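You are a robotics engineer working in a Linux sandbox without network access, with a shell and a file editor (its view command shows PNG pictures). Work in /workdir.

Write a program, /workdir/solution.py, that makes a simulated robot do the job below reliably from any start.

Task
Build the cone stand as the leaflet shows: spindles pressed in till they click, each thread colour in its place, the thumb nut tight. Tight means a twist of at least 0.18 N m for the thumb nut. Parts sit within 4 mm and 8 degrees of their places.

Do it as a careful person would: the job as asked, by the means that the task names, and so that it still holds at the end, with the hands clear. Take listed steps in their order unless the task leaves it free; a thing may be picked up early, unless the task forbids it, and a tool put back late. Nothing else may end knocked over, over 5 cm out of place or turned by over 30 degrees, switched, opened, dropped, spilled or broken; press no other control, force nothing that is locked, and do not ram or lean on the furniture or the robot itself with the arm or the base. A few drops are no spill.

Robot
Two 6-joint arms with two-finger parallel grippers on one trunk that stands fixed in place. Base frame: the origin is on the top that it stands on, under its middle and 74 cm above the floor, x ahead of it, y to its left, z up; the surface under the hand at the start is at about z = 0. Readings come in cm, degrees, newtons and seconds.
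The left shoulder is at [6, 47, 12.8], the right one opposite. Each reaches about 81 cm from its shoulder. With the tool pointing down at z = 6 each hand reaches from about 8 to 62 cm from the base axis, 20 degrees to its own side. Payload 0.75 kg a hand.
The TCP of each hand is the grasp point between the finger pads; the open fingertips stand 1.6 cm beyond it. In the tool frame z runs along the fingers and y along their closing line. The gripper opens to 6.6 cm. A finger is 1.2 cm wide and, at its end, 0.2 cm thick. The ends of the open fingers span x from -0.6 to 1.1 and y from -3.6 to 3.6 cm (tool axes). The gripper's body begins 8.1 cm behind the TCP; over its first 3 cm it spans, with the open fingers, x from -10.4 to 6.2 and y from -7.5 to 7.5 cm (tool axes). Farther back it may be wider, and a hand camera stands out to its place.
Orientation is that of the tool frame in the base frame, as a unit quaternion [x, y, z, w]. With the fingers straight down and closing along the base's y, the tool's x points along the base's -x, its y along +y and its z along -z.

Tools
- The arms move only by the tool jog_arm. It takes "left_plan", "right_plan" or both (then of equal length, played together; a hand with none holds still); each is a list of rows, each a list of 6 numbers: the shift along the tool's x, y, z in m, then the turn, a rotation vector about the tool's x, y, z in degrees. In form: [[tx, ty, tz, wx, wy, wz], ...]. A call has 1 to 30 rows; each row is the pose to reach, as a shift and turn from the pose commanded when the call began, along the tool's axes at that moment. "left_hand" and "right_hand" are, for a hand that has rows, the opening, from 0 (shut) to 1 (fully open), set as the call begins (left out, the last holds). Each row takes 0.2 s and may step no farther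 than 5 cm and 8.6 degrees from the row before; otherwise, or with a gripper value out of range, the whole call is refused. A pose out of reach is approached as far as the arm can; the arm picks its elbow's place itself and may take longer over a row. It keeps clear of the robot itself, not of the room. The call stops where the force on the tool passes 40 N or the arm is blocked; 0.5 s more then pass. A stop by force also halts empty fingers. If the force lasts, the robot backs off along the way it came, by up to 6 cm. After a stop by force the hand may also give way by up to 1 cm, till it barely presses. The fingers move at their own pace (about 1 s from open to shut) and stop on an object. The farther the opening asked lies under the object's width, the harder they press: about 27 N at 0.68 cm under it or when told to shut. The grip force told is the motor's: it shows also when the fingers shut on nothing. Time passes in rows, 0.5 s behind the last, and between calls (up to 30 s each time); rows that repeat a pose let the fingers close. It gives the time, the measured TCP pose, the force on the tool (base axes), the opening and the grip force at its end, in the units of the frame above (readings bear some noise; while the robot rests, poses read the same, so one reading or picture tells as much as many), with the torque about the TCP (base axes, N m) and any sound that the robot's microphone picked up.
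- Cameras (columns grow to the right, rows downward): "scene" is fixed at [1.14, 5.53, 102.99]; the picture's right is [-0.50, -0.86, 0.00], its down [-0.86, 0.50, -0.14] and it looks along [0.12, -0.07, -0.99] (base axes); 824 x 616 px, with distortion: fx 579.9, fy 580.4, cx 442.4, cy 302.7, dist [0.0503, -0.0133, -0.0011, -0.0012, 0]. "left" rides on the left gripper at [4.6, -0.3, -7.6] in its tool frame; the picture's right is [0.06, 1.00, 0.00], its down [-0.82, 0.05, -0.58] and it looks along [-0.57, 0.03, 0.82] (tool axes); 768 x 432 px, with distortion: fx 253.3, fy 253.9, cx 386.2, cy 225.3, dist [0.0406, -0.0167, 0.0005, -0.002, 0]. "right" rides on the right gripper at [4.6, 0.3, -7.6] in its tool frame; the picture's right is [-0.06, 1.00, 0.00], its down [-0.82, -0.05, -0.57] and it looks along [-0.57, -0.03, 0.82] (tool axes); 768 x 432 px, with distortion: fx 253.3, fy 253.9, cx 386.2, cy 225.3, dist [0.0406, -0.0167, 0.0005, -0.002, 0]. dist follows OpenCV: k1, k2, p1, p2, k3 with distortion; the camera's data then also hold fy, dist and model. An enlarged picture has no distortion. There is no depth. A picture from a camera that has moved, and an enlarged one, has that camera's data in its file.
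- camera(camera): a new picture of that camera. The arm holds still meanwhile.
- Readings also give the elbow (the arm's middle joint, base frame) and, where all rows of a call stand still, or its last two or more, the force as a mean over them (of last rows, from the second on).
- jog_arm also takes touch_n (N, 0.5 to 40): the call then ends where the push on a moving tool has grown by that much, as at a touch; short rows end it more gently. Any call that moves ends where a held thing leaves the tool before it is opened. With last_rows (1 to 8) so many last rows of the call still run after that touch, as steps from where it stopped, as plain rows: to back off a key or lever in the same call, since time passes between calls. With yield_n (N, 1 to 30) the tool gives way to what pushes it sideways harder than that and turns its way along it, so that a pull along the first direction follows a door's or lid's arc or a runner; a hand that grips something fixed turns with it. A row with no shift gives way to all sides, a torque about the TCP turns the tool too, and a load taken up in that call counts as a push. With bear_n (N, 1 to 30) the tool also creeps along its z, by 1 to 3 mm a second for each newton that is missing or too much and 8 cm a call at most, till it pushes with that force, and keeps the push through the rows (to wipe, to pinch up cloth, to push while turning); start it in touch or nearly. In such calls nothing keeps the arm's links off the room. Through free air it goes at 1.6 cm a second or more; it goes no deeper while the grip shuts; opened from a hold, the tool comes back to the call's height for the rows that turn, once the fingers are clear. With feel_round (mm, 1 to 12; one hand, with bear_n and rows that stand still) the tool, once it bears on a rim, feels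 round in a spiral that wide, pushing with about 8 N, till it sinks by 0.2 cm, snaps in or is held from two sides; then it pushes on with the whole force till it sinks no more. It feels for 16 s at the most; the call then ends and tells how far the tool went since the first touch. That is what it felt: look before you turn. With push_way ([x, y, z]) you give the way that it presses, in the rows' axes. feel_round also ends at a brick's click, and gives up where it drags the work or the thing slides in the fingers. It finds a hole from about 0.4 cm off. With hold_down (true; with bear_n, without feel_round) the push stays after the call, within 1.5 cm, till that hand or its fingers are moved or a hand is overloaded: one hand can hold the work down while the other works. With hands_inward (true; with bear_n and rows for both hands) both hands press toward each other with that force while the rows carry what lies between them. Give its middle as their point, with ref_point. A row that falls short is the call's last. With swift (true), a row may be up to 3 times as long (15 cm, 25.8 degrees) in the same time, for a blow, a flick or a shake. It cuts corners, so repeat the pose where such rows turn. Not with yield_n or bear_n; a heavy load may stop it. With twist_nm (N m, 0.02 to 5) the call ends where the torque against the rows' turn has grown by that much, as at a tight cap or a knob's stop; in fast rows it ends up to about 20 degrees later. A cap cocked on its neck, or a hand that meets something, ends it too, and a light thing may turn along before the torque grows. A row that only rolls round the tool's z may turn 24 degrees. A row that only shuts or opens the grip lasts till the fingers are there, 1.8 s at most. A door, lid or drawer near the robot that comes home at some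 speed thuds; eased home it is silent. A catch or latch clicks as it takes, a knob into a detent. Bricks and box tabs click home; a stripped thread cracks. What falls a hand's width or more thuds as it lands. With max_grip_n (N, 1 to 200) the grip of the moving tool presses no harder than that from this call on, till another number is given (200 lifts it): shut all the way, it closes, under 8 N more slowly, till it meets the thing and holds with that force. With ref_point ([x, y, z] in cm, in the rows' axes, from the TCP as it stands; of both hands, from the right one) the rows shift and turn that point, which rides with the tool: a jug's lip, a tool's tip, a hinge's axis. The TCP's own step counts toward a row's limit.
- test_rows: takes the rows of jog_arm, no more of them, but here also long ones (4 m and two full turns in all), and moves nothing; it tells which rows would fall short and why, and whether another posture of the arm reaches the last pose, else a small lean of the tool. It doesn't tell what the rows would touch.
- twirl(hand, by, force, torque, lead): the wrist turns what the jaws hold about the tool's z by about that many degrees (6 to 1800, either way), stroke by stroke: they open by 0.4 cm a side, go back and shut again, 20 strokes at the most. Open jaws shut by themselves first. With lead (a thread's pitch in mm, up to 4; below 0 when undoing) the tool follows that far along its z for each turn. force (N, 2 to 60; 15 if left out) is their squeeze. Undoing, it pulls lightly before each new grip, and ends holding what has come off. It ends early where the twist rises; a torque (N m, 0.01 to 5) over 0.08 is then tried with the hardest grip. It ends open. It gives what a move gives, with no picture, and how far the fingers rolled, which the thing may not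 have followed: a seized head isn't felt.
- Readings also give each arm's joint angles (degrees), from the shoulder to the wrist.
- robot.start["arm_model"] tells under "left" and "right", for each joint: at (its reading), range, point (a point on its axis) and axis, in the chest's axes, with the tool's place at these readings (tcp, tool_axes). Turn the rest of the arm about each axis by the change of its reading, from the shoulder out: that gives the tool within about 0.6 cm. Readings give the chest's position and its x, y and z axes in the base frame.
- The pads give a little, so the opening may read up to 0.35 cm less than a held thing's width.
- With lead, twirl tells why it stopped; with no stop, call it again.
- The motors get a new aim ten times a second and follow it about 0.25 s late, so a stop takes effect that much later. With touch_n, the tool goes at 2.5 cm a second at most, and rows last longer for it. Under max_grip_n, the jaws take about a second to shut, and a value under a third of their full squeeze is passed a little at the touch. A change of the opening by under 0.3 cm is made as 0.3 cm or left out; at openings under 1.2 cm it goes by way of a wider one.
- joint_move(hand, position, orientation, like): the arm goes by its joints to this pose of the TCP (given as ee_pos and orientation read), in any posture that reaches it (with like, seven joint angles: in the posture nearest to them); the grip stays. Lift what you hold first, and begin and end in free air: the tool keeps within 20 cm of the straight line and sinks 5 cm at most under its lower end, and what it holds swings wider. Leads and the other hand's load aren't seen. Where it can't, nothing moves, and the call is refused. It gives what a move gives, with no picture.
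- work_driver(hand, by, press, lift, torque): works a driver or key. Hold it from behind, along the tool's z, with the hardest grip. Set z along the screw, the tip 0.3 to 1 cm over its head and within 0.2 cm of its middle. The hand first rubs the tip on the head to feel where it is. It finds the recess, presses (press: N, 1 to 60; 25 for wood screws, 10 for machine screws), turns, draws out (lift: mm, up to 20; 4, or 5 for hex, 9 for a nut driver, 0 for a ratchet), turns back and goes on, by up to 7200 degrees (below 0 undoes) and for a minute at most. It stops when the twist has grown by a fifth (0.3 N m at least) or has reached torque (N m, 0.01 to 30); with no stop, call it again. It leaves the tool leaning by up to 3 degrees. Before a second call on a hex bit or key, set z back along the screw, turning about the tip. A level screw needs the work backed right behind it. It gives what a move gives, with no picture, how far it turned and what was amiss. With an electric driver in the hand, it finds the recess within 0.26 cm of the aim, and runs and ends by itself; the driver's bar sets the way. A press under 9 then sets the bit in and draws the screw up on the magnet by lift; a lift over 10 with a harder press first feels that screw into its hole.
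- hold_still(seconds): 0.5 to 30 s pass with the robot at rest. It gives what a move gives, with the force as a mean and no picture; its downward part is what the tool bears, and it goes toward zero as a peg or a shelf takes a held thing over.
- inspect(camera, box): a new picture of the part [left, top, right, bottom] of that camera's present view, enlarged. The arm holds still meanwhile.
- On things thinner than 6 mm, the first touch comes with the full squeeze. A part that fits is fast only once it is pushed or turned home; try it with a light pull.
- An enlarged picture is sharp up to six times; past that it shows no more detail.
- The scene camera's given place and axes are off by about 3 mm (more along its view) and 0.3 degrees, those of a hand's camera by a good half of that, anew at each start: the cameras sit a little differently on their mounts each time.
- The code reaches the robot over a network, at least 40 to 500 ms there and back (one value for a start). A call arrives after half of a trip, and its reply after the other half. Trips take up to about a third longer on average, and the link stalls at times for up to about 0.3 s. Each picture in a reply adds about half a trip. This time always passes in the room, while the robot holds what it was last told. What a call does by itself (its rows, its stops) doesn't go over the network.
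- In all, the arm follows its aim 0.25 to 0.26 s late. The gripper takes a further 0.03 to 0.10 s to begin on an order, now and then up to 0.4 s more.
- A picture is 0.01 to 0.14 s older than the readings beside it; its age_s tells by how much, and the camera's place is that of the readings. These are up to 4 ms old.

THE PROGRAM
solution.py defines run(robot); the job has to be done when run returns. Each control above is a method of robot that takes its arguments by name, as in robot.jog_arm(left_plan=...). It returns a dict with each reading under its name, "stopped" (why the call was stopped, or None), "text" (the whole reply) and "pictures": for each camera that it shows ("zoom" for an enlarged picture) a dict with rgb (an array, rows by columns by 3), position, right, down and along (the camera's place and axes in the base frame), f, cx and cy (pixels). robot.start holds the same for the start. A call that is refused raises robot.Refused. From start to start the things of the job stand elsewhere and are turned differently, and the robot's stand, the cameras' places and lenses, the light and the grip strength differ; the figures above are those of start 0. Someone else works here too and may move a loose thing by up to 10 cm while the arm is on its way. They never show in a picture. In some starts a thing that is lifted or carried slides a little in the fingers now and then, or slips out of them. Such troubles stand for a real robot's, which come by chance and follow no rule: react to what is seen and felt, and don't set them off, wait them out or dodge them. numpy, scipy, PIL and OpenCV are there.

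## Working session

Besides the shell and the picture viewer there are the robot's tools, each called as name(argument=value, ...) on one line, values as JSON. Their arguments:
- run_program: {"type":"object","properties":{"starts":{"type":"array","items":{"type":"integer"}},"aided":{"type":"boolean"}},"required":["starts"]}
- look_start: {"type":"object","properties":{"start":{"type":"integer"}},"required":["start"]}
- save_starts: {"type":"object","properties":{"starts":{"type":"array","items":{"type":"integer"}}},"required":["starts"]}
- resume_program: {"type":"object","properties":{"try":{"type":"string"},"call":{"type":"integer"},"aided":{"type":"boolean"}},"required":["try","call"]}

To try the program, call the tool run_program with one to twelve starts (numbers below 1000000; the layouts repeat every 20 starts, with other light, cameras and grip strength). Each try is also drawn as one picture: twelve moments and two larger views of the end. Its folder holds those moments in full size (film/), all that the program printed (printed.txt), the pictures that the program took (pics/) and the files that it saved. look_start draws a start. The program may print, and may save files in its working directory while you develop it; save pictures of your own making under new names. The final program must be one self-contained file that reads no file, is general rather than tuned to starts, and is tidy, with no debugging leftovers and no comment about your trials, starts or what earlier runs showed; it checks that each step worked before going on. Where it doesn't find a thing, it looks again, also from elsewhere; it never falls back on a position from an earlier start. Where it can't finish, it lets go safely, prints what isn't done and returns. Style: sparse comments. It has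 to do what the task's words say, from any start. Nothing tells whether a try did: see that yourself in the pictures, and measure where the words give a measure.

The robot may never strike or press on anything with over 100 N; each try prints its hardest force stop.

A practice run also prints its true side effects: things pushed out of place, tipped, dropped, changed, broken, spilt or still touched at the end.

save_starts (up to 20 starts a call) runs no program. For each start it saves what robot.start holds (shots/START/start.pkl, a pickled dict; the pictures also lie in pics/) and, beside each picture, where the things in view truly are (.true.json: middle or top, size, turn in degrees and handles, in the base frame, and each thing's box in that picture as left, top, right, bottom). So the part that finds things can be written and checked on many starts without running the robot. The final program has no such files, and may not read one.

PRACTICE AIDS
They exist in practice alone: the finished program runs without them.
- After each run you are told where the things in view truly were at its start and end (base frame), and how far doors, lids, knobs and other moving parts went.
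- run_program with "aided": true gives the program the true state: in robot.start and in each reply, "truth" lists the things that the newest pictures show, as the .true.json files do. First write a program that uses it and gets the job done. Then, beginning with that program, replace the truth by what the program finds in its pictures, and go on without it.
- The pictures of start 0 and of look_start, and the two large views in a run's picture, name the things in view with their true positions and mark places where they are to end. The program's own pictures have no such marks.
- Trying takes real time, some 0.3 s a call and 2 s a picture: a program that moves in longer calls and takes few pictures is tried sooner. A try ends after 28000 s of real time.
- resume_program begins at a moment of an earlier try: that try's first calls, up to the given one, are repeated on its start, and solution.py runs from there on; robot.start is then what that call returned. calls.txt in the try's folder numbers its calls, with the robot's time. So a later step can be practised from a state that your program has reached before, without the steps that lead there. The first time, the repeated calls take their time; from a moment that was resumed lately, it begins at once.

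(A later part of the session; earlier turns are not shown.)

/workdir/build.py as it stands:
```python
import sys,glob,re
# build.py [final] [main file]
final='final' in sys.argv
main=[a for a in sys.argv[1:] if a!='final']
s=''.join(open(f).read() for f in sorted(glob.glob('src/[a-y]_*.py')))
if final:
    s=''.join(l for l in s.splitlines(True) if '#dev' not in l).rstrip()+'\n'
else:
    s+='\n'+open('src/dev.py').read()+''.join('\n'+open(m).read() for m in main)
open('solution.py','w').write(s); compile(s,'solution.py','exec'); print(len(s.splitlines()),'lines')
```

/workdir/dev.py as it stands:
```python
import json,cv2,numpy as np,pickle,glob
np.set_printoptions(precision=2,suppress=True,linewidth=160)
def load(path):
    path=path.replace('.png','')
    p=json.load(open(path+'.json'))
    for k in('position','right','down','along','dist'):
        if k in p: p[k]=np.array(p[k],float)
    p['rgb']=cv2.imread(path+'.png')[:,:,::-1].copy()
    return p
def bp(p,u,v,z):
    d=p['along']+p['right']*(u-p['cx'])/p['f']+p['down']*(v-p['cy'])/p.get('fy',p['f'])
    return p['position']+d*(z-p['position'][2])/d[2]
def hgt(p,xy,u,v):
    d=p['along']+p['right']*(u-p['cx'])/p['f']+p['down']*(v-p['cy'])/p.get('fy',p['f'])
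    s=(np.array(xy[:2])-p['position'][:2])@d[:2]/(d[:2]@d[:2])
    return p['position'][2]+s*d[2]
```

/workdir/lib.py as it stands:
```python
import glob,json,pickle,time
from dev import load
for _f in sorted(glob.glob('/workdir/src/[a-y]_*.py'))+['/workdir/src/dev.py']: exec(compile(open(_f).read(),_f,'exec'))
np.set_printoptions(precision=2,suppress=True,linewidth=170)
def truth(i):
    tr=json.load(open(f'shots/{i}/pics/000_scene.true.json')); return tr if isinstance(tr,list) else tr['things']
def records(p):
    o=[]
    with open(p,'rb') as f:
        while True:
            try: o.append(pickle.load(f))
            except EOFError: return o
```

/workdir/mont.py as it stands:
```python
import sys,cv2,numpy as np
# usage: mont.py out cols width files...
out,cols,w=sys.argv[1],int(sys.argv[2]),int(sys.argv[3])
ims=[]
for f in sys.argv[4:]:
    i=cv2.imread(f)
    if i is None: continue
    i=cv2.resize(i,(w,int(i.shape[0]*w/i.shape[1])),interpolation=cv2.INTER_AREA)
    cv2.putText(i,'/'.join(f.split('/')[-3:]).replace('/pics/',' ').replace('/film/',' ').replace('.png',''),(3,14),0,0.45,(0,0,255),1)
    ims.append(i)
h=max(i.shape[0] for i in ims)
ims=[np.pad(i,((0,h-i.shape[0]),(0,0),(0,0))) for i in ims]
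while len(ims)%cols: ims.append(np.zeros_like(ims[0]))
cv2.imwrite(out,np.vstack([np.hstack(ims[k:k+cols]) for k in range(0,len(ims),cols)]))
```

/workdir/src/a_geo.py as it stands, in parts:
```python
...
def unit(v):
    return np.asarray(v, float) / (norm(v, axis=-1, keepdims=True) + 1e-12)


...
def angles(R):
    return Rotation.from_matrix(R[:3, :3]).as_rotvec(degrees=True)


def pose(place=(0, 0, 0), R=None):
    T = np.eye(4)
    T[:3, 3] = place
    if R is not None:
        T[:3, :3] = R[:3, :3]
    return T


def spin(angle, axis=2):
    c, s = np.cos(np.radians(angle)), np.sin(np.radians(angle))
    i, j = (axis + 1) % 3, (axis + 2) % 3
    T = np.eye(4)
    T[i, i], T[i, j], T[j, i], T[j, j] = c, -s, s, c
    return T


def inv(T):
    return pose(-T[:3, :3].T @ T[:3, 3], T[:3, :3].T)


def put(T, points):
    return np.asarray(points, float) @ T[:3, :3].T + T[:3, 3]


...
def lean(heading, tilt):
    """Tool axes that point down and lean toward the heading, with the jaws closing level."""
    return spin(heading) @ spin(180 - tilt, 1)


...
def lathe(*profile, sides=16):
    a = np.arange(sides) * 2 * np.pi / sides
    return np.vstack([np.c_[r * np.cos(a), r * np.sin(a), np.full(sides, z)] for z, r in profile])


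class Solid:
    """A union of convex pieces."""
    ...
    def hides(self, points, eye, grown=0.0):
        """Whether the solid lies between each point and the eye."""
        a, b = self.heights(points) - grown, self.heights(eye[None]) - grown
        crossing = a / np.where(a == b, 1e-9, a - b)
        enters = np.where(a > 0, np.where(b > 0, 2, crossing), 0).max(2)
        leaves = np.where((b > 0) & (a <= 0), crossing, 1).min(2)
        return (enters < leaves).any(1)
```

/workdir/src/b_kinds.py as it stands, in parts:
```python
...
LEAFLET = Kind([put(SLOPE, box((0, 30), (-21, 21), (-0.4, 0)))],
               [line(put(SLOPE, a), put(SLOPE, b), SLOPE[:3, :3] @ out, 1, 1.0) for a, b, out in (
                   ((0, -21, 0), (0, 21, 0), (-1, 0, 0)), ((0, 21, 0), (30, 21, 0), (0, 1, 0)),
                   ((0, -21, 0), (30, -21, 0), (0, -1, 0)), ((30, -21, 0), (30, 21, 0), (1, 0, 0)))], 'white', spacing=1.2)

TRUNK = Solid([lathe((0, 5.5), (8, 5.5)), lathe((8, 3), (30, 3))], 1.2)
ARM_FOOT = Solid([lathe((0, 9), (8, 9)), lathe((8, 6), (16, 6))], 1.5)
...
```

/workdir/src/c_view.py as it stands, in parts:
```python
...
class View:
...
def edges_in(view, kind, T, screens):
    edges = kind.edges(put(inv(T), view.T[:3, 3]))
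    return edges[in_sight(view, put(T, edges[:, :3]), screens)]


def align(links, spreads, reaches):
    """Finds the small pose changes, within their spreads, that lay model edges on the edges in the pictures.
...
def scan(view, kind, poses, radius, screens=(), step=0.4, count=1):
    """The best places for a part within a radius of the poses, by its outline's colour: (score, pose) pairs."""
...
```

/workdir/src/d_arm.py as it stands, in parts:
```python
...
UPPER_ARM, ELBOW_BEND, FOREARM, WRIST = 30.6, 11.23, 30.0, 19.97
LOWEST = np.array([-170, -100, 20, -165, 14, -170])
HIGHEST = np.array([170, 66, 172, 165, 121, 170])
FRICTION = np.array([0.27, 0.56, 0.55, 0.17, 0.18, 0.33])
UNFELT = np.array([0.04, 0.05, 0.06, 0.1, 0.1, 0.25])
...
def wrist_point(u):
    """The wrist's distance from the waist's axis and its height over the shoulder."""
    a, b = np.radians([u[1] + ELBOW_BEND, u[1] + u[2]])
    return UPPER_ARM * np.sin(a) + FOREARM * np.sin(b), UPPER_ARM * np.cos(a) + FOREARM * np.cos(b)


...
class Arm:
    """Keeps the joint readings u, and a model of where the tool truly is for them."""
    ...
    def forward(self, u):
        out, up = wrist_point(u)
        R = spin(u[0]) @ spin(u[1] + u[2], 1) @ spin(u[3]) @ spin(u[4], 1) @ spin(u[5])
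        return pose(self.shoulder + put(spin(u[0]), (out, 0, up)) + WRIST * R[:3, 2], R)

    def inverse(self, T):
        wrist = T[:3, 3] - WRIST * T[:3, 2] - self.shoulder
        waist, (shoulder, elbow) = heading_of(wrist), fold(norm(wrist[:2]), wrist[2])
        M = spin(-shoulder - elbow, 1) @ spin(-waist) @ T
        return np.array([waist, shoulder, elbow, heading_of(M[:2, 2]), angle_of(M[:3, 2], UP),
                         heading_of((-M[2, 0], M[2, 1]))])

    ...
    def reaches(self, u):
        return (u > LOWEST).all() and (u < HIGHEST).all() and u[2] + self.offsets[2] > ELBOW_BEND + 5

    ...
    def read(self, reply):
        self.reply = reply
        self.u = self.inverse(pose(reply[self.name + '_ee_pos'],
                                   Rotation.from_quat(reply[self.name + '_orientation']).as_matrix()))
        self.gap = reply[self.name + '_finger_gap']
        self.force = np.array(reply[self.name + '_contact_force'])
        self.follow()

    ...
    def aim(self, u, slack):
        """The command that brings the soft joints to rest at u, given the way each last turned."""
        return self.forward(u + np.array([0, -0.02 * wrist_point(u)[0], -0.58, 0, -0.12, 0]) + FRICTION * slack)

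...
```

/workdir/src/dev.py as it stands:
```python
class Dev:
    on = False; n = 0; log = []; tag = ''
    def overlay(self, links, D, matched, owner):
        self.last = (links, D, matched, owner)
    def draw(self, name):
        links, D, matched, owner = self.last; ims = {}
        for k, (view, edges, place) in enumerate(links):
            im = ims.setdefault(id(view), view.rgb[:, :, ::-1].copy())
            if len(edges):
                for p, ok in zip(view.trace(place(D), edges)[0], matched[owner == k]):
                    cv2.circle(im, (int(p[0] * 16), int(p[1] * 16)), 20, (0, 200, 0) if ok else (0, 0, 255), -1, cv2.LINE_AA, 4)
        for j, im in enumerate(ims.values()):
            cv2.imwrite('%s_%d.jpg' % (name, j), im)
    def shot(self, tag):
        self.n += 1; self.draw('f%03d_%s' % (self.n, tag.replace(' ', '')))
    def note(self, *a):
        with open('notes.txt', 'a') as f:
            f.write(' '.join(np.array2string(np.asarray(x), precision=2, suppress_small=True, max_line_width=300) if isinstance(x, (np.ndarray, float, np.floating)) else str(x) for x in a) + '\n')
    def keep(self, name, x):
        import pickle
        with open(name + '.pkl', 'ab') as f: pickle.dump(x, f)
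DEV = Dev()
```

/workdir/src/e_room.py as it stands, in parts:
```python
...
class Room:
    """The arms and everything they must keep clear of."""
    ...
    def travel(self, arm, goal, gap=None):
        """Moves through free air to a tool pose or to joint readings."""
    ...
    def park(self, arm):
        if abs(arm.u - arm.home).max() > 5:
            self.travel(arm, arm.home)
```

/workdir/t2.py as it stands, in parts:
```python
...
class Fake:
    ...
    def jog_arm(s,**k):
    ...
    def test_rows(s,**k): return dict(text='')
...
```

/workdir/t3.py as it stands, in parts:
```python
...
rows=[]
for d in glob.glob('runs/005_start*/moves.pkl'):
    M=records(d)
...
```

View /workdir/view/a.png

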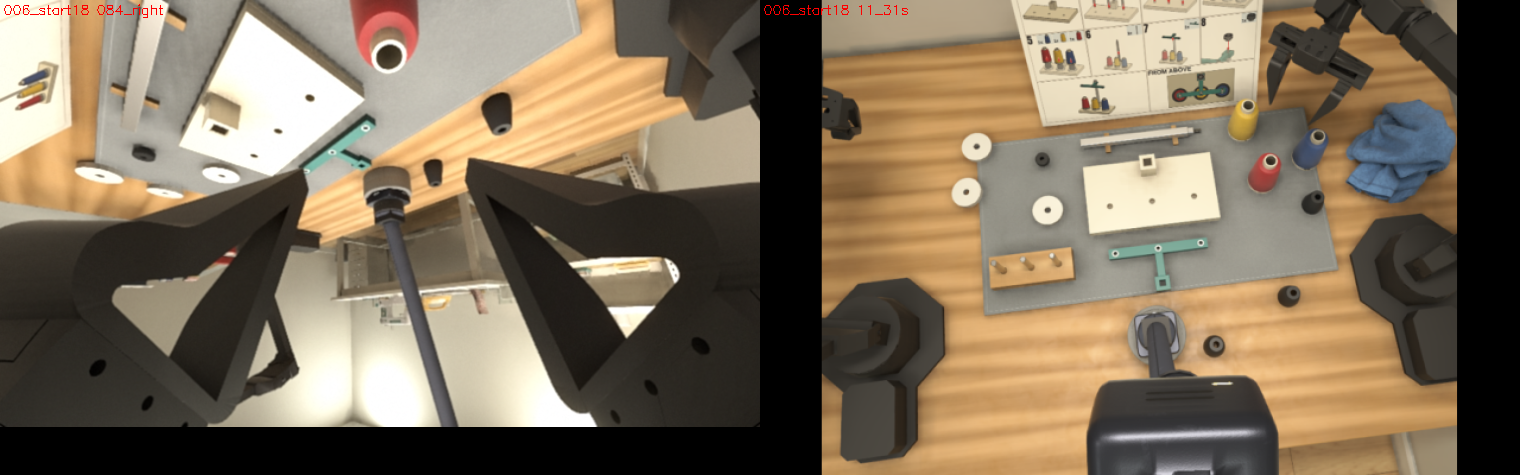

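```bash
cd /workdir; cat > m_probe.py <<'E'
def run(robot):
    room = Room(robot); L, R = room.arms
    for arm in room.arms: room.park(arm)
    out = []
    lines = [((28, y), (-1, 0), 180) for y in (6, 0, -6, -12, -16, -20, -23, -26)] + [((x, -33), (0, 1), 90) for x in (-14, -8, -3, 3, 8, 12)]
    for tilt, z in ((0, 6), (0, 26), (30, 3), (45, 3), (65, 6), (-25, 3)):
        for p, d, hd in lines:
            Ts = [pose(np.r_[np.add(p, np.multiply(d, k - 20 * np.sin(np.radians(-tilt)))), z], lean(hd, tilt)) for k in range(0, 29)]
            if tilt < 0: Ts = [T @ spin(180) for T in Ts]
            u = R.inverse(Ts[0])
            Ts = [R.forward((u + R.u) / 2)] + Ts
            back = inv(R.aim(R.u, R.slack))
            rows = [((back @ T)[:3, 3] / 100).tolist() + angles(back @ T).tolist() for T in Ts]
            try: t = robot.test_rows(right_plan=rows)['text']
            except Exception as e: t = 'refused ' + str(e)
            out.append((tilt, z, p, Ts, t))
    DEV.keep('probe', out)
E
python3 build.py m_probe.py
cat > t4.py <<'E'
from lib import *
import re,sys
P=records(sys.argv[1])[0]; last=None
for tilt,z,p,Ts,t in P:
    if (tilt,z)!=last: print('\n',tilt,z,end=': '); last=(tilt,z)
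    m=re.findall(r'row (\d+): ([^;)]*); short by ([\d.]+)',t)
    if m:
        k=int(m[0][0])-1; T=Ts[k]; d=unit(Ts[3][:3,3]-Ts[2][:3,3]); c=T[:3,3]-d*min(float(m[0][2]),1.5); w=c-19.97*T[:3,2]
        print('w(%.1f,%.1f)%s'%(w[0],w[1],('' if 'body' in m[0][1] else m[0][1][8:18])+('!' if k<2 else '')),end=' ')
    else: print('-'+t[:3],end=' ')
E
```

```text
811 lines
```

run_program(starts=[18], aided=true)

```text
start 18: the program ran to its end; ended at 26 s after 86 calls; force stops 0; side effects: none; picture: runs/007_start18/film.png
truly, at the start (base frame, cm): cone stand base middle [26.2, -2.2, 3.3], turned -90.0 degrees; foam pad middle [31.0, 31.7, 0.9], turned -32.0 degrees; cone holder middle [-2.9, -9.7, 2.3], turned 78.0 degrees; thread cone middle [26.5, -23.3, 5.4], turned 29.0 degrees; foam pad middle [25.5, 17.1, 1.1], turned -55.0 degrees; cone holder middle [20.5, -31.7, 2.9], turned -66.0 degrees; thread cone middle [37.4, -21.2, 5.4], turned -50.0 degrees; foam pad middle [39.8, 29.4, 1.1], turned 54.0 degrees; cone holder middle [4.1, -24.2, 2.3], turned -22.0 degrees; thread cone middle [30.0, -32.4, 5.4], turned 5.0 degrees; square mast middle [37.7, -1.7, 2.0], turned 28.0 degrees; thread guide bar middle [12.2, -2.2, 1.2], turned 90.0 degrees; steel spindle middle [14.7, 25.3, 5.4], turned 90.0 degrees; steel spindle middle [14.7, 20.5, 5.4], turned 90.0 degrees; steel spindle middle [14.7, 15.7, 5.4], turned 90.0 degrees; thumb nut middle [35.6, 17.3, 1.4], turned 62.0 degrees
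truly, at the end (base frame, cm): cone stand base middle [26.2, -2.2, 3.3], turned -90.0 degrees; foam pad middle [31.0, 31.7, 0.9], turned -32.0 degrees; cone holder middle [-2.9, -9.7, 2.3], turned 78.0 degrees; thread cone middle [26.5, -23.3, 5.4], turned 29.0 degrees; foam pad middle [25.5, 17.1, 1.1], turned -55.0 degrees; cone holder middle [20.5, -31.7, 2.9], turned -66.0 degrees; thread cone middle [37.4, -21.2, 5.4], turned -50.0 degrees; foam pad middle [39.8, 29.4, 1.1], turned 54.0 degrees; cone holder middle [4.1, -24.2, 2.3], turned -22.0 degrees; thread cone middle [30.0, -32.4, 5.4], turned 5.0 degrees; square mast middle [37.7, -1.7, 2.0], turned 28.0 degrees; thread guide bar middle [12.2, -2.2, 1.2], turned 90.0 degrees; steel spindle middle [14.7, 25.3, 5.4], turned 90.0 degrees; steel spindle middle [14.7, 20.5, 5.4], turned 90.0 degrees; steel spindle middle [14.7, 15.7, 5.4], turned 90.0 degrees; thumb nut middle [35.6, 17.3, 1.4], turned 62.0 degrees
```

```bash
cd /workdir; python3 t4.py runs/007_start18/probe.pkl
```

```text
 0 6: w(18.5,6.0) w(17.1,-0.0) w(15.7,-6.0) w(14.2,-12.0) w(13.4,-16.0) w(12.4,-20.0) w(11.6,-23.0) w(11.0,-26.0) w(11.1,-23.2)! w(-8.0,-34.5)! w(-3.0,-34.5)! w(3.0,-34.5)! w(8.0,-34.5)! w(12.0,-21.5) 
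 0 26: w(29.5,6.0)is stretch! w(29.5,-0.0)is stretch! w(15.6,-6.0) w(14.1,-12.0) w(13.2,-16.0) w(12.3,-20.0) w(11.5,-23.0) w(10.9,-26.0) w(10.7,-25.0)! w(-8.0,-34.5)! w(-3.0,-34.5)! w(3.0,-34.5)! w(8.0,-34.4)! w(12.0,-21.1) 
 30 3: w(18.5,6.0) w(17.1,-0.0) w(16.0,-6.0) w(14.2,-12.0) w(13.4,-16.0) w(12.4,-20.0) w(11.8,-23.0) w(11.0,-26.0) w(11.4,-21.9)! w(-8.0,-34.5)! w(-3.0,-34.5)! w(3.0,-34.5)! w(8.0,-34.5)! w(12.0,-21.6) 
 45 3: w(20.2,6.0) w(19.5,-0.0) w(20.1,-6.0) w(14.4,-12.0) w(13.4,-16.0) w(12.5,-20.0) w(11.8,-23.0) w(11.0,-26.0) w(11.6,-20.7)! w(-8.0,-34.5)! w(-3.0,-34.5)! w(3.0,-34.5)! w(8.0,-34.5)! w(12.0,-21.7) 
 65 6: w(24.2,6.0) w(23.7,-0.0) w(24.2,-6.0) w(14.4,-12.0) w(13.4,-16.0) w(12.5,-20.0) w(11.7,-23.0) w(11.0,-26.0) w(11.8,-20.0)! w(-8.0,-34.5)! w(-3.0,-34.5)! w(3.0,-34.5)! w(8.0,-34.5)! w(12.0,-21.9) 
 -25 3: w(18.5,6.0) w(17.2,0.0) w(15.7,-6.0) w(14.4,-12.0) w(13.4,-16.0) w(12.5,-20.0) w(11.7,-23.0) w(11.0,-26.0) w(11.3,-21.9)! w(-8.0,-34.5)! w(-3.0,-34.5)! w(3.0,-34.5)! w(8.0,-34.5)! w(12.0,-34.5)! 
```

```bash
cd /workdir; python3 - <<'E'
s=open('src/d_arm.py').read()
s=s.replace("""        return (u > LOWEST).all() and (u < HIGHEST).all() and u[2] + self.offsets[2] > ELBOW_BEND + 5""","""        return (u > self.lowest).all() and (u < self.highest).all() and u[2] + self.offsets[2] > ELBOW_BEND + 5""")
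s=s.replace("""LOWEST = np.array([-170, -100, 20, -165, 14, -170])
HIGHEST = np.array([170, 66, 172, 165, 121, 170])
""","""LOWEST = np.array([-74.5, -100, 20, -165, 14, -170])  # the waist stops short of the robot's own body
HIGHEST = np.array([74.5, 66, 172, 165, 121, 170])
""").replace("self.lowest","LOWEST").replace("self.highest","HIGHEST")
open('src/d_arm.py','w').write(s)
E
cat > m_probe.py <<'E'
def run(robot):
    room = Room(robot); L, R = room.arms
    for arm in room.arms: room.park(arm)
    A = R; log = []
    room.travel(A, pose((27, -3, 20), lean(60, 25)))
    cmd = A.u + np.array([0, -0.02 * wrist_point(A.u)[0], -0.58, 0, -0.12, 0]) + FRICTION * A.slack
    def send(tag, targets):
        nonlocal cmd
        back = inv(A.forward(cmd))
        A.read(robot.jog_arm(right_plan=[((back @ A.forward(t))[:3, 3] / 100).tolist() + angles(back @ A.forward(t)).tolist() for t in targets]))
        cmd = targets[-1]; log.append((tag, A.reply['time'], cmd, A.u, A.force))
    log.append(('go', A.reply['time'], cmd, A.u, A.force))
    for s in (.5, .5, 1, 4):
        A.read(robot.hold_still(seconds=s)); log.append(('hold', A.reply['time'], cmd, A.u, A.force))
    for k in range(3): send('zero', [cmd] * 2)
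    send('long', [cmd + k * .5 for k in range(1, 7)])
    for k in range(3): send('zero', [cmd] * 2)
    for sg, n in ((-1, 9), (1, 9)):
        for k in range(n): send('step', [cmd + sg * .2] * 2)
    for d in (0, .2, .2, -.1, -.3, .1):
        c = cmd + d
        send('dith', [c + a * FRICTION for a in (2.0, 2.0, -1.7, -1.7, 1.4, 1.4, -1.1, -1.1, 0, 0)])
        send('zero', [cmd] * 2)
    DEV.keep('probe', log)
E
python3 build.py m_probe.py
cat > t4.py <<'E'
from lib import *
import sys
A,B=[records(p)[0] for p in sys.argv[1:]]
for a,b in zip(A,B): print(a[0],'%.1f'%a[1],'%.1f'%(a[2]-A[0][2])[0],*[' '.join('%5.2f'%x for x in (r[2]-r[3]))+' |' for r in(a,b)])
E
```

```text
818 lines
```

run_program(starts=[18,19], aided=true)

```text
start 18: the program ran to its end; ended at 72 s after 44 calls; force stops 0; side effects: none; picture: runs/008_start18/film.png
truly, at the start (base frame, cm): cone stand base middle [26.2, -2.2, 3.3], turned -90.0 degrees; foam pad middle [31.0, 31.7, 0.9], turned -32.0 degrees; cone holder middle [-2.9, -9.7, 2.3], turned 78.0 degrees; thread cone middle [26.5, -23.3, 5.4], turned 29.0 degrees; foam pad middle [25.5, 17.1, 1.1], turned -55.0 degrees; cone holder middle [20.5, -31.7, 2.9], turned -66.0 degrees; thread cone middle [37.4, -21.2, 5.4], turned -50.0 degrees; foam pad middle [39.8, 29.4, 1.1], turned 54.0 degrees; cone holder middle [4.1, -24.2, 2.3], turned -22.0 degrees; thread cone middle [30.0, -32.4, 5.4], turned 5.0 degrees; square mast middle [37.7, -1.7, 2.0], turned 28.0 degrees; thread guide bar middle [12.2, -2.2, 1.2], turned 90.0 degrees; steel spindle middle [14.7, 25.3, 5.4], turned 90.0 degrees; steel spindle middle [14.7, 20.5, 5.4], turned 90.0 degrees; steel spindle middle [14.7, 15.7, 5.4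], turned 90.0 degrees; thumb nut middle [35.6, 17.3, 1.4], turned 62.0 degrees
truly, at the end (base frame, cm): cone stand base middle [26.2, -2.2, 3.3], turned -90.0 degrees; foam pad middle [31.0, 31.7, 0.9], turned -32.0 degrees; cone holder middle [-2.9, -9.7, 2.3], turned 78.0 degrees; thread cone middle [26.5, -23.3, 5.4], turned 29.0 degrees; foam pad middle [25.5, 17.1, 1.1], turned -55.0 degrees; cone holder middle [20.5, -31.7, 2.9], turned -66.0 degrees; thread cone middle [37.4, -21.2, 5.4], turned -50.0 degrees; foam pad middle [39.8, 29.4, 1.1], turned 54.0 degrees; cone holder middle [4.1, -24.2, 2.3], turned -22.0 degrees; thread cone middle [30.0, -32.4, 5.4], turned 5.0 degrees; square mast middle [37.7, -1.7, 2.0], turned 28.0 degrees; thread guide bar middle [12.2, -2.2, 1.2], turned 90.0 degrees; steel spindle middle [14.7, 25.3, 5.4], turned 90.0 degrees; steel spindle middle [14.7, 20.5, 5.4], turned 90.0 degrees; steel spindle middle [14.7, 15.7, 5.4], turned 90.0 degrees; thumb nut middle [35.6, 17.3, 1.4], turned 62.0 degrees

start 19: the program ran to its end; ended at 65 s after 44 calls; force stops 0; side effects: none; picture: runs/008_start19/film.png
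truly, at the start (base frame, cm): cone stand base middle [33.2, -2.7, 3.3], turned -91.0 degrees; foam pad middle [46.4, 24.3, 1.0], turned -27.0 degrees; cone holder middle [16.0, -22.2, 2.9], turned 57.0 degrees; thread cone middle [32.1, -19.7, 5.4], turned -161.0 degrees; foam pad middle [29.2, 16.3, 1.1], turned -90.0 degrees; cone holder middle [23.5, -26.6, 2.9], turned -74.0 degrees; thread cone middle [43.1, -21.1, 5.4], turned -80.0 degrees; foam pad middle [35.5, 29.9, 1.1], turned -144.0 degrees; cone holder middle [16.7, -32.9, 2.9], turned 153.0 degrees; thread cone middle [30.5, -32.6, 5.4], turned 174.0 degrees; square mast middle [42.7, -1.8, 2.0], turned 14.0 degrees; thread guide bar middle [17.2, -2.2, 1.2], turned 90.0 degrees; steel spindle middle [19.7, 25.3, 5.4], turned 90.0 degrees; steel spindle middle [19.7, 20.5, 5.4], turned 90.0 degrees; steel spindle middle [19.7, 15.7, 5.4], turned 90.0 degrees; thumb nut middle [35.8, 13.5, 1.4], turned -105.0 degrees
truly, at the end (base frame, cm): cone stand base middle [33.2, -2.7, 3.3], turned -91.0 degrees; foam pad middle [46.4, 24.3, 1.0], turned -27.0 degrees; cone holder middle [16.0, -22.2, 2.9], turned 57.0 degrees; thread cone middle [32.1, -19.7, 5.4], turned -161.0 degrees; foam pad middle [29.2, 16.3, 1.1], turned -90.0 degrees; cone holder middle [23.5, -26.6, 2.9], turned -74.0 degrees; thread cone middle [43.1, -21.1, 5.4], turned -80.0 degrees; foam pad middle [35.5, 29.9, 1.1], turned -144.0 degrees; cone holder middle [16.7, -32.9, 2.9], turned 153.0 degrees; thread cone middle [30.5, -32.6, 5.4], turned 174.0 degrees; square mast middle [42.7, -1.8, 2.0], turned 14.0 degrees; thread guide bar middle [17.2, -2.2, 1.2], turned 90.0 degrees; steel spindle middle [19.7, 25.3, 5.4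], turned 90.0 degrees; steel spindle middle [19.7, 20.5, 5.4], turned 90.0 degrees; steel spindle middle [19.7, 15.7, 5.4], turned 90.0 degrees; thumb nut middle [35.8, 13.5, 1.4], turned -105.0 degrees
```

```bash
cd /workdir; python3 t4.py runs/008_start1[89]/probe.pkl
```

```text
go 10.6 0.0  0.27 -0.25 -1.13 -0.17 -0.30  0.33 |  0.27 -0.25 -1.13 -0.17 -0.30  0.33 |
hold 11.8 0.0  0.27 -0.21 -1.19 -0.20 -0.12  0.33 |  0.21 -0.32 -0.98 -0.04 -0.45  0.24 |
hold 13.1 0.0  0.27 -0.24 -1.10 -0.20 -0.18  0.33 |  0.20 -0.35 -0.90 -0.03 -0.50  0.22 |
hold 14.8 0.0  0.26 -0.30 -0.99 -0.20 -0.23  0.33 |  0.20 -0.36 -0.86 -0.03 -0.52  0.22 |
hold 19.5 0.0  0.22 -0.31 -0.87 -0.21 -0.19  0.30 |  0.16 -0.42 -0.73 -0.02 -0.60  0.18 |
zero 20.7 0.0  0.21 -0.34 -0.80 -0.20 -0.22  0.28 |  0.15 -0.44 -0.70 -0.01 -0.61  0.18 |
zero 21.8 0.0  0.20 -0.35 -0.76 -0.20 -0.25  0.28 |  0.19 -0.41 -0.73 -0.16 -0.55  0.36 |
zero 22.9 0.0  0.20 -0.37 -0.74 -0.20 -0.26  0.27 |  0.19 -0.43 -0.71 -0.16 -0.55  0.36 |
long 24.9 3.0  0.15 -0.21 -0.16  0.26  0.07  0.62 |  0.47 -0.36 -0.27 -0.06 -0.10  0.88 |
zero 26.0 3.0  0.12 -0.29 -0.10  0.29 -0.07  0.58 |  0.47 -0.31 -0.43 -0.25 -0.02  0.95 |
zero 27.1 3.0  0.14 -0.26 -0.24  0.28  0.04  0.60 |  0.46 -0.40 -0.33 -0.22 -0.19  0.93 |
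zero 28.2 3.0  0.16 -0.30 -0.23  0.19 -0.03  0.66 |  0.45 -0.40 -0.37 -0.22 -0.15  0.92 |
step 29.4 2.8 -0.12 -0.54 -0.46  0.21  0.18  0.04 |  0.29 -0.55 -0.62 -0.51 -0.43  0.79 |
step 30.5 2.6 -0.33 -0.75 -0.64 -0.07 -0.11 -0.15 |  0.10 -0.73 -0.89 -0.26 -0.04  0.60 |
step 31.6 2.4 -0.39 -0.92 -0.90 -0.06 -0.01 -0.38 |  0.27 -0.97 -0.98 -0.42 -0.14  0.76 |
step 32.8 2.2 -0.28 -1.17 -1.00 -0.12  0.01 -0.32 |  0.41 -1.23 -0.59 -0.66 -0.60  0.81 |
step 33.9 2.0 -0.22 -1.32 -0.97 -0.36 -0.21 -0.19 |  0.09 -1.33 -0.75 -0.27 -0.48  0.44 |
step 35.0 1.8 -0.41 -1.34 -1.22  0.06  0.18 -0.44 |  0.03 -1.59 -0.66 -0.47 -0.64  0.44 |
step 36.1 1.6 -0.24 -1.32 -1.25 -0.13 -0.07 -0.37 | -0.15 -1.78 -0.77 -0.31 -0.49  0.30 |
step 37.3 1.4 -0.30 -1.30 -1.20 -0.13 -0.10  0.13 | -0.11 -1.85 -0.92 -0.21 -0.40  0.29 |
step 38.4 1.2 -0.22 -1.42 -1.16 -0.18 -0.16 -0.04 |  0.02 -1.81 -0.98 -0.33 -0.38  0.29 |
step 39.5 1.4  0.01 -1.11 -0.87 -0.13  0.06  0.24 |  0.25 -1.42 -0.96 -0.10  0.07  0.56 |
step 40.7 1.6  0.21 -0.94 -0.61 -0.21 -0.30  0.49 |  0.38 -1.23 -0.86 -0.28  0.07  0.77 |
step 41.8 1.8  0.27 -0.72 -0.47 -0.14 -0.08  0.59 |  0.38 -1.00 -0.77 -0.18  0.34  0.80 |
step 42.9 2.0  0.28 -0.48 -0.29  0.06  0.00  0.60 |  0.36 -0.88 -0.54 -0.08 -0.02  0.76 |
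step 44.1 2.2  0.32 -0.34 -0.02 -0.25 -0.28  0.77 |  0.36 -0.62 -0.64 -0.09  0.06  0.67 |
step 45.3 2.4  0.16 -0.17 -0.23  0.06  0.10  0.41 |  0.47 -0.45 -0.74 -0.21 -0.20  0.83 |
step 46.4 2.6  0.33 -0.17 -0.23 -0.13  0.08  0.81 |  0.37 -0.25 -0.77  0.05 -0.02  0.67 |
step 47.5 2.8  0.33 -0.19 -0.34 -0.12 -0.05  0.92 |  0.50 -0.15 -0.58 -0.07 -0.09  1.00 |
step 48.7 3.0  0.34  0.04 -0.61 -0.18  0.30  0.45 |  0.35 -0.10 -0.75  0.05 -0.06  0.40 |
dith 51.4 3.0  0.15 -0.99 -0.31  0.10 -0.19  0.31 |  0.23 -0.37 -0.93 -0.37  0.11  0.60 |
zero 52.5 3.0  0.15 -1.00 -0.27  0.10 -0.21  0.30 |  0.23 -0.37 -0.94 -0.37  0.13  0.60 |
dith 55.3 3.2 -0.21 -0.95 -0.62  0.24  0.27 -0.03 |  0.23 -0.95 -1.12 -0.10  0.17  0.36 |
zero 56.4 3.2 -0.22 -0.92 -0.66  0.24  0.28 -0.04 |  0.21 -0.92 -1.14 -0.01  0.09  0.41 |
dith 59.1 3.4 -0.09 -0.97 -0.75  0.07  0.58  0.07 |  0.33 -0.76 -0.54 -0.31 -0.45  0.80 |
zero 60.2 3.4 -0.08 -0.94 -0.82  0.07  0.61  0.08 |  0.31 -0.76 -0.55 -0.30 -0.44  0.78 |
dith 63.0 3.3  0.04 -0.58 -1.15 -0.18  0.34  0.20 |  0.05 -0.83 -1.07  0.13  0.22  0.49 |
zero 64.1 3.3 -0.01 -0.60 -1.11  0.11  0.28  0.10 |  0.04 -0.82 -1.06  0.13  0.21  0.47 |
dith 66.9 3.0  0.03 -0.95 -0.50 -0.01  0.21  0.38 |  0.37 -1.12 -0.34 -0.29 -0.12  0.81 |
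zero 68.0 3.0  0.04 -0.89 -0.62 -0.10  0.34  0.32 |  0.37 -1.20 -0.22 -0.27 -0.32  0.80 |
dith 70.7 3.1  0.22 -1.03 -0.36 -0.14  0.01  0.50 |  0.37 -1.14 -0.33 -0.03 -0.46  0.44 |
zero 71.9 3.1  0.23 -1.01 -0.38 -0.14  0.02  0.50 |  0.37 -1.11 -0.37 -0.03 -0.45  0.43 |
```

```bash
cd /workdir; cat > t4.py <<'E'
from lib import *
class F: pass
for st in(19,12):
    f=F(); f.start=pickle.load(open(f'shots/{st}/start.pkl','rb'))
    for h in('left','right'):
        A=Arm(f,h); g=-A.side; o=[]
        for name,(u0,s0),part,s1,u1,opt,rep in records(f'runs/005_start{st}/moves.pkl'):
            if name!=h: continue
            q=np.array(rep[h+'_joint angles'])[[0,1,3,4,5,6]]*[g,1,1,g,1,g]
            T=A.forward(q); R=A.forward(u1); o.append(np.r_[q-u1,T[:3,3]-R[:3,3],angles(inv(T)@R)])
        o=np.array(o); print(st,h,len(o),'\n',o.mean(0),'\n',o.std(0))
# orientation: picture against reading
o=[]
for i in range(20):
    s=pickle.load(open(f'shots/{i}/start.pkl','rb')); h='left'
    X=inv(pose(s[h+'_ee_pos'],Rotation.from_quat(s[h+'_orientation']).as_matrix()))@View(s['pictures'][h]).T
    o.append(np.r_[X[:3,3],angles(X)])
print(np.std(o,0)); np.set_printoptions(precision=6); print(s['pictures'][h]['right'],s['pictures'][h]['position'],s['left_orientation'])
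E
python3 t4.py
```

```text
19 left 23 
 [-0.01  0.01 -0.05 -0.02  0.08  0.04 -0.01 -0.01  0.01 -0.02 -0.04 -0.04] 
 [0.04 0.04 0.05 0.09 0.06 0.08 0.02 0.02 0.03 0.05 0.05 0.07]
19 right 22 
 [ 0.01 -0.03  0.    0.    0.06 -0.03 -0.01 -0.02  0.01  0.   -0.04  0.03] 
 [0.05 0.05 0.04 0.1  0.05 0.11 0.02 0.02 0.03 0.05 0.06 0.06]
12 left 23 
 [-0.   -0.   -0.01  0.04  0.07 -0.   -0.01  0.02 -0.    0.03 -0.06 -0.03] 
 [0.03 0.05 0.05 0.09 0.06 0.11 0.03 0.01 0.03 0.05 0.08 0.06]
12 right 8 
 [ 0.03  0.02 -0.03  0.    0.03 -0.05 -0.01  0.02 -0.    0.01 -0.02  0.08] 
 [0.03 0.05 0.08 0.08 0.08 0.07 0.02 0.02 0.03 0.07 0.06 0.03]
[0.03 0.03 0.01 0.06 0.06 0.07]
[-0.0541  0.9983  0.02  ] [30.12  5.86 29.65] [0.003, 1.0, 0.011, -0.007]
```

```bash
cd /workdir; cat > t4.py <<'E'
from lib import *
class F: pass
f=F(); f.start=pickle.load(open(f'shots/18/start.pkl','rb')); A=Arm(f,'right')
L=[records(f'runs/008_start{s}/probe.pkl')[0] for s in(18,19)]
for k in list(range(12,30))+list(range(30,42,2)):
    s=''
    for l in L:
        tag,t,c,u,F_=l[k]; C,U=A.forward(c),A.forward(u); Z=spin(-c[0])
        s+=' '.join('%5.2f'%x for x in np.r_[put(Z,C[:3,3]-U[:3,3]),angles(inv(U)@C)])+' | '
    print(tag,s,F_)
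E
python3 t4.py
```

```text
step  0.11 -0.04  0.71 -0.28 -0.78  0.25 |  0.38  0.08  0.88  0.10 -1.64  0.26 |  [-0.3 -1.  -0.1]
step  0.27 -0.30  1.03 -0.08 -1.51  0.14 |  0.36  0.00  1.17 -0.07 -1.67  0.38 |  [0.4 0.9 0.5]
step  0.34 -0.34  1.33 -0.12 -1.83 -0.03 |  0.41  0.10  1.43 -0.03 -2.11  0.30 |  [-1.1 -1.6 -0.9]
step  0.35 -0.27  1.60 -0.13 -2.17 -0.10 |  0.37  0.14  1.47  0.09 -2.47  0.11 |  [-2.7 -2.3 -1.6]
step  0.39 -0.29  1.73  0.02 -2.53 -0.14 |  0.38 -0.01  1.64 -0.16 -2.56  0.25 |  [-0.1  0.5 -2.2]
step  0.36 -0.33  1.87 -0.24 -2.37  0.00 |  0.36 -0.12  1.83 -0.00 -2.92  0.21 |  [ 0.9  0.9 -0.7]
step  0.44 -0.24  1.91 -0.16 -2.63 -0.18 |  0.34 -0.21  2.05 -0.09 -3.05  0.32 |  [ 0.  2. -2.]
step  0.41 -0.29  1.87 -0.11 -2.59  0.39 |  0.35 -0.15  2.21 -0.18 -3.17  0.34 |  [ 0.   1.7 -1.8]
step  0.40 -0.24  1.97 -0.10 -2.75  0.12 |  0.36 -0.08  2.21 -0.11 -3.18  0.16 |  [ 0.1  0.  -2.5]
step  0.24 -0.03  1.48 -0.13 -1.91  0.20 |  0.25  0.18  1.81 -0.29 -2.29  0.33 |  [ 0.9  3.2 -1.4]
step  0.27  0.11  1.22 -0.13 -1.85  0.21 |  0.23  0.24  1.58 -0.15 -2.02  0.31 |  [0.6 1.8 0.3]
step  0.16  0.19  0.91 -0.15 -1.27  0.28 |  0.13  0.26  1.29 -0.16 -1.43  0.38 |  [ 3.   2.5 -0.2]
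step  0.08  0.25  0.58 -0.25 -0.74  0.38 |  0.17  0.27  1.08 -0.25 -1.43  0.40 |  [1.7 1.3 1.7]
step  0.08  0.19  0.33  0.02 -0.66  0.34 |  0.21  0.27  0.92 -0.21 -1.19  0.30 |  [1.6 1.6 0.9]
step  0.05  0.15  0.28 -0.15 -0.29  0.28 |  0.35  0.32  0.86 -0.17 -1.38  0.30 |  [ 0.5 -0.3  0.9]
step  0.06  0.23  0.27 -0.04 -0.31  0.43 |  0.33  0.32  0.70 -0.32 -1.02  0.34 |  [0.9 0.9 2. ]
step  0.15  0.24  0.37 -0.08 -0.57  0.55 |  0.27  0.39  0.49 -0.22 -0.79  0.49 |  [1.4 1.  1.2]
step  0.17  0.22  0.31  0.01 -0.27  0.03 |  0.34  0.30  0.55 -0.29 -0.87  0.10 |  [-0.6 -1.9 -0.5]
dith  0.15  0.15  1.02 -0.37 -1.44  0.20 |  0.35  0.08  0.86  0.05 -1.21  0.19 |  [0.  0.3 1. ]
dith  0.15 -0.10  1.13 -0.38 -1.26  0.27 |  0.41  0.15  1.44 -0.30 -1.87  0.08 |  [-0.1 -0.5 -0.6]
dith  0.11 -0.05  1.20 -0.25 -1.12  0.17 |  0.36  0.17  0.99 -0.12 -1.75  0.32 |  [ 0.9 -0.4  0.6]
dith  0.38 -0.02  1.14 -0.10 -1.39  0.05 |  0.37  0.08  1.31 -0.41 -1.63  0.49 |  [ 1.8  2.  -0.6]
dith  0.11  0.02  1.07 -0.20 -1.23  0.34 |  0.14  0.22  1.15 -0.12 -1.58  0.31 |  [1.  2.9 1.6]
dith  0.11  0.14  1.07 -0.17 -1.36  0.21 |  0.25  0.30  1.19 -0.40 -1.89  0.06 |  [ 2.   2.5 -0.2]
```

```bash
cd /workdir; python3 - <<'E'
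s=open('src/a_geo.py').read()
s=s.replace("""        return (enters < leaves).any(1)
""","""        return ((enters < leaves) & (b > 0).any(2)).any(1)
""")
open('src/a_geo.py','w').write(s)
s=open('src/b_kinds.py').read()
s=s.replace("TRUNK = Solid([lathe((0, 5.5), (8, 5.5)), lathe((8, 3), (30, 3))], 1.2)","TRUNK = Solid([lathe((0, 4.6), (8, 4.6)), lathe((8, 2.8), (30, 2.8))], 1.2)")
open('src/b_kinds.py','w').write(s)
E
cat > t5.py <<'E'
from lib import *
ims=[]
for d in sorted(glob.glob('runs/005_start*')):
    r=records(d+'/scene.pkl')[0]; v=View(r['pictures']['scene'])
    b=[t for t in r['truth'] if t['name']=='cone stand base'][0]
    best=[]
    T=scan(v,LEAFLET,[pose((b['centre'][0]+15,b['centre'][1],0))],9,step=.6)[0]
    ims.append(v.rgb[:,:,::-1]); 
    # free fit of the leaflet with per-edge offsets
    T0=T[1]; E=edges_in(v,LEAFLET,T0,[])
    D,(m,)=align([(v,E,lambda D:inv(v.T)@T0@D[0])],[(1,1,.01,.01,3,3)],(1.5,1,.6,.4,.3)); DEV.draw('/tmp/w/L'+d[-2:])
    print(d,'%.2f %.2f'%(T[0],m.mean()),(T0@D[0])[:3,3]-b['centre'],angles(D[0]))
E
python3 t5.py; python3 mont.py view/a.png 4 480 /tmp/w/L*_0.jpg
```

```text
runs/005_start1 0.90 1.00 [17.16 -1.15 -3.3 ] [-0.   -1.92 -0.1 ]
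runs/005_start12 0.86 1.00 [18.59 -3.53 -3.3 ] [ 0.   -2.12  2.42]
runs/005_start14 0.94 0.98 [18.7  -3.78 -3.3 ] [-0.   -2.    0.12]
runs/005_start17 0.83 1.00 [14.23  0.65 -3.3 ] [ 0.   -1.7  -1.69]
runs/005_start18 0.73 0.97 [16.46 -2.15 -3.3 ] [ 0.   -2.1  -0.28]
runs/005_start19 0.87 0.99 [16.01 -3.18 -3.3 ] [-0.   -2.21 -0.45]
runs/005_start3 0.73 1.00 [17.    0.13 -3.3 ] [ 0.   -3.5  -0.16]
runs/005_start4 0.87 1.00 [18.4   0.93 -3.3 ] [-0.   -2.19 -1.09]
runs/005_start6 0.74 0.80 [17.83  0.51 -3.3 ] [ 0.   -2.88  0.57]
runs/005_start8 0.89 1.00 [17.83  1.31 -3.3 ] [-0.   -2.08  1.36]
```

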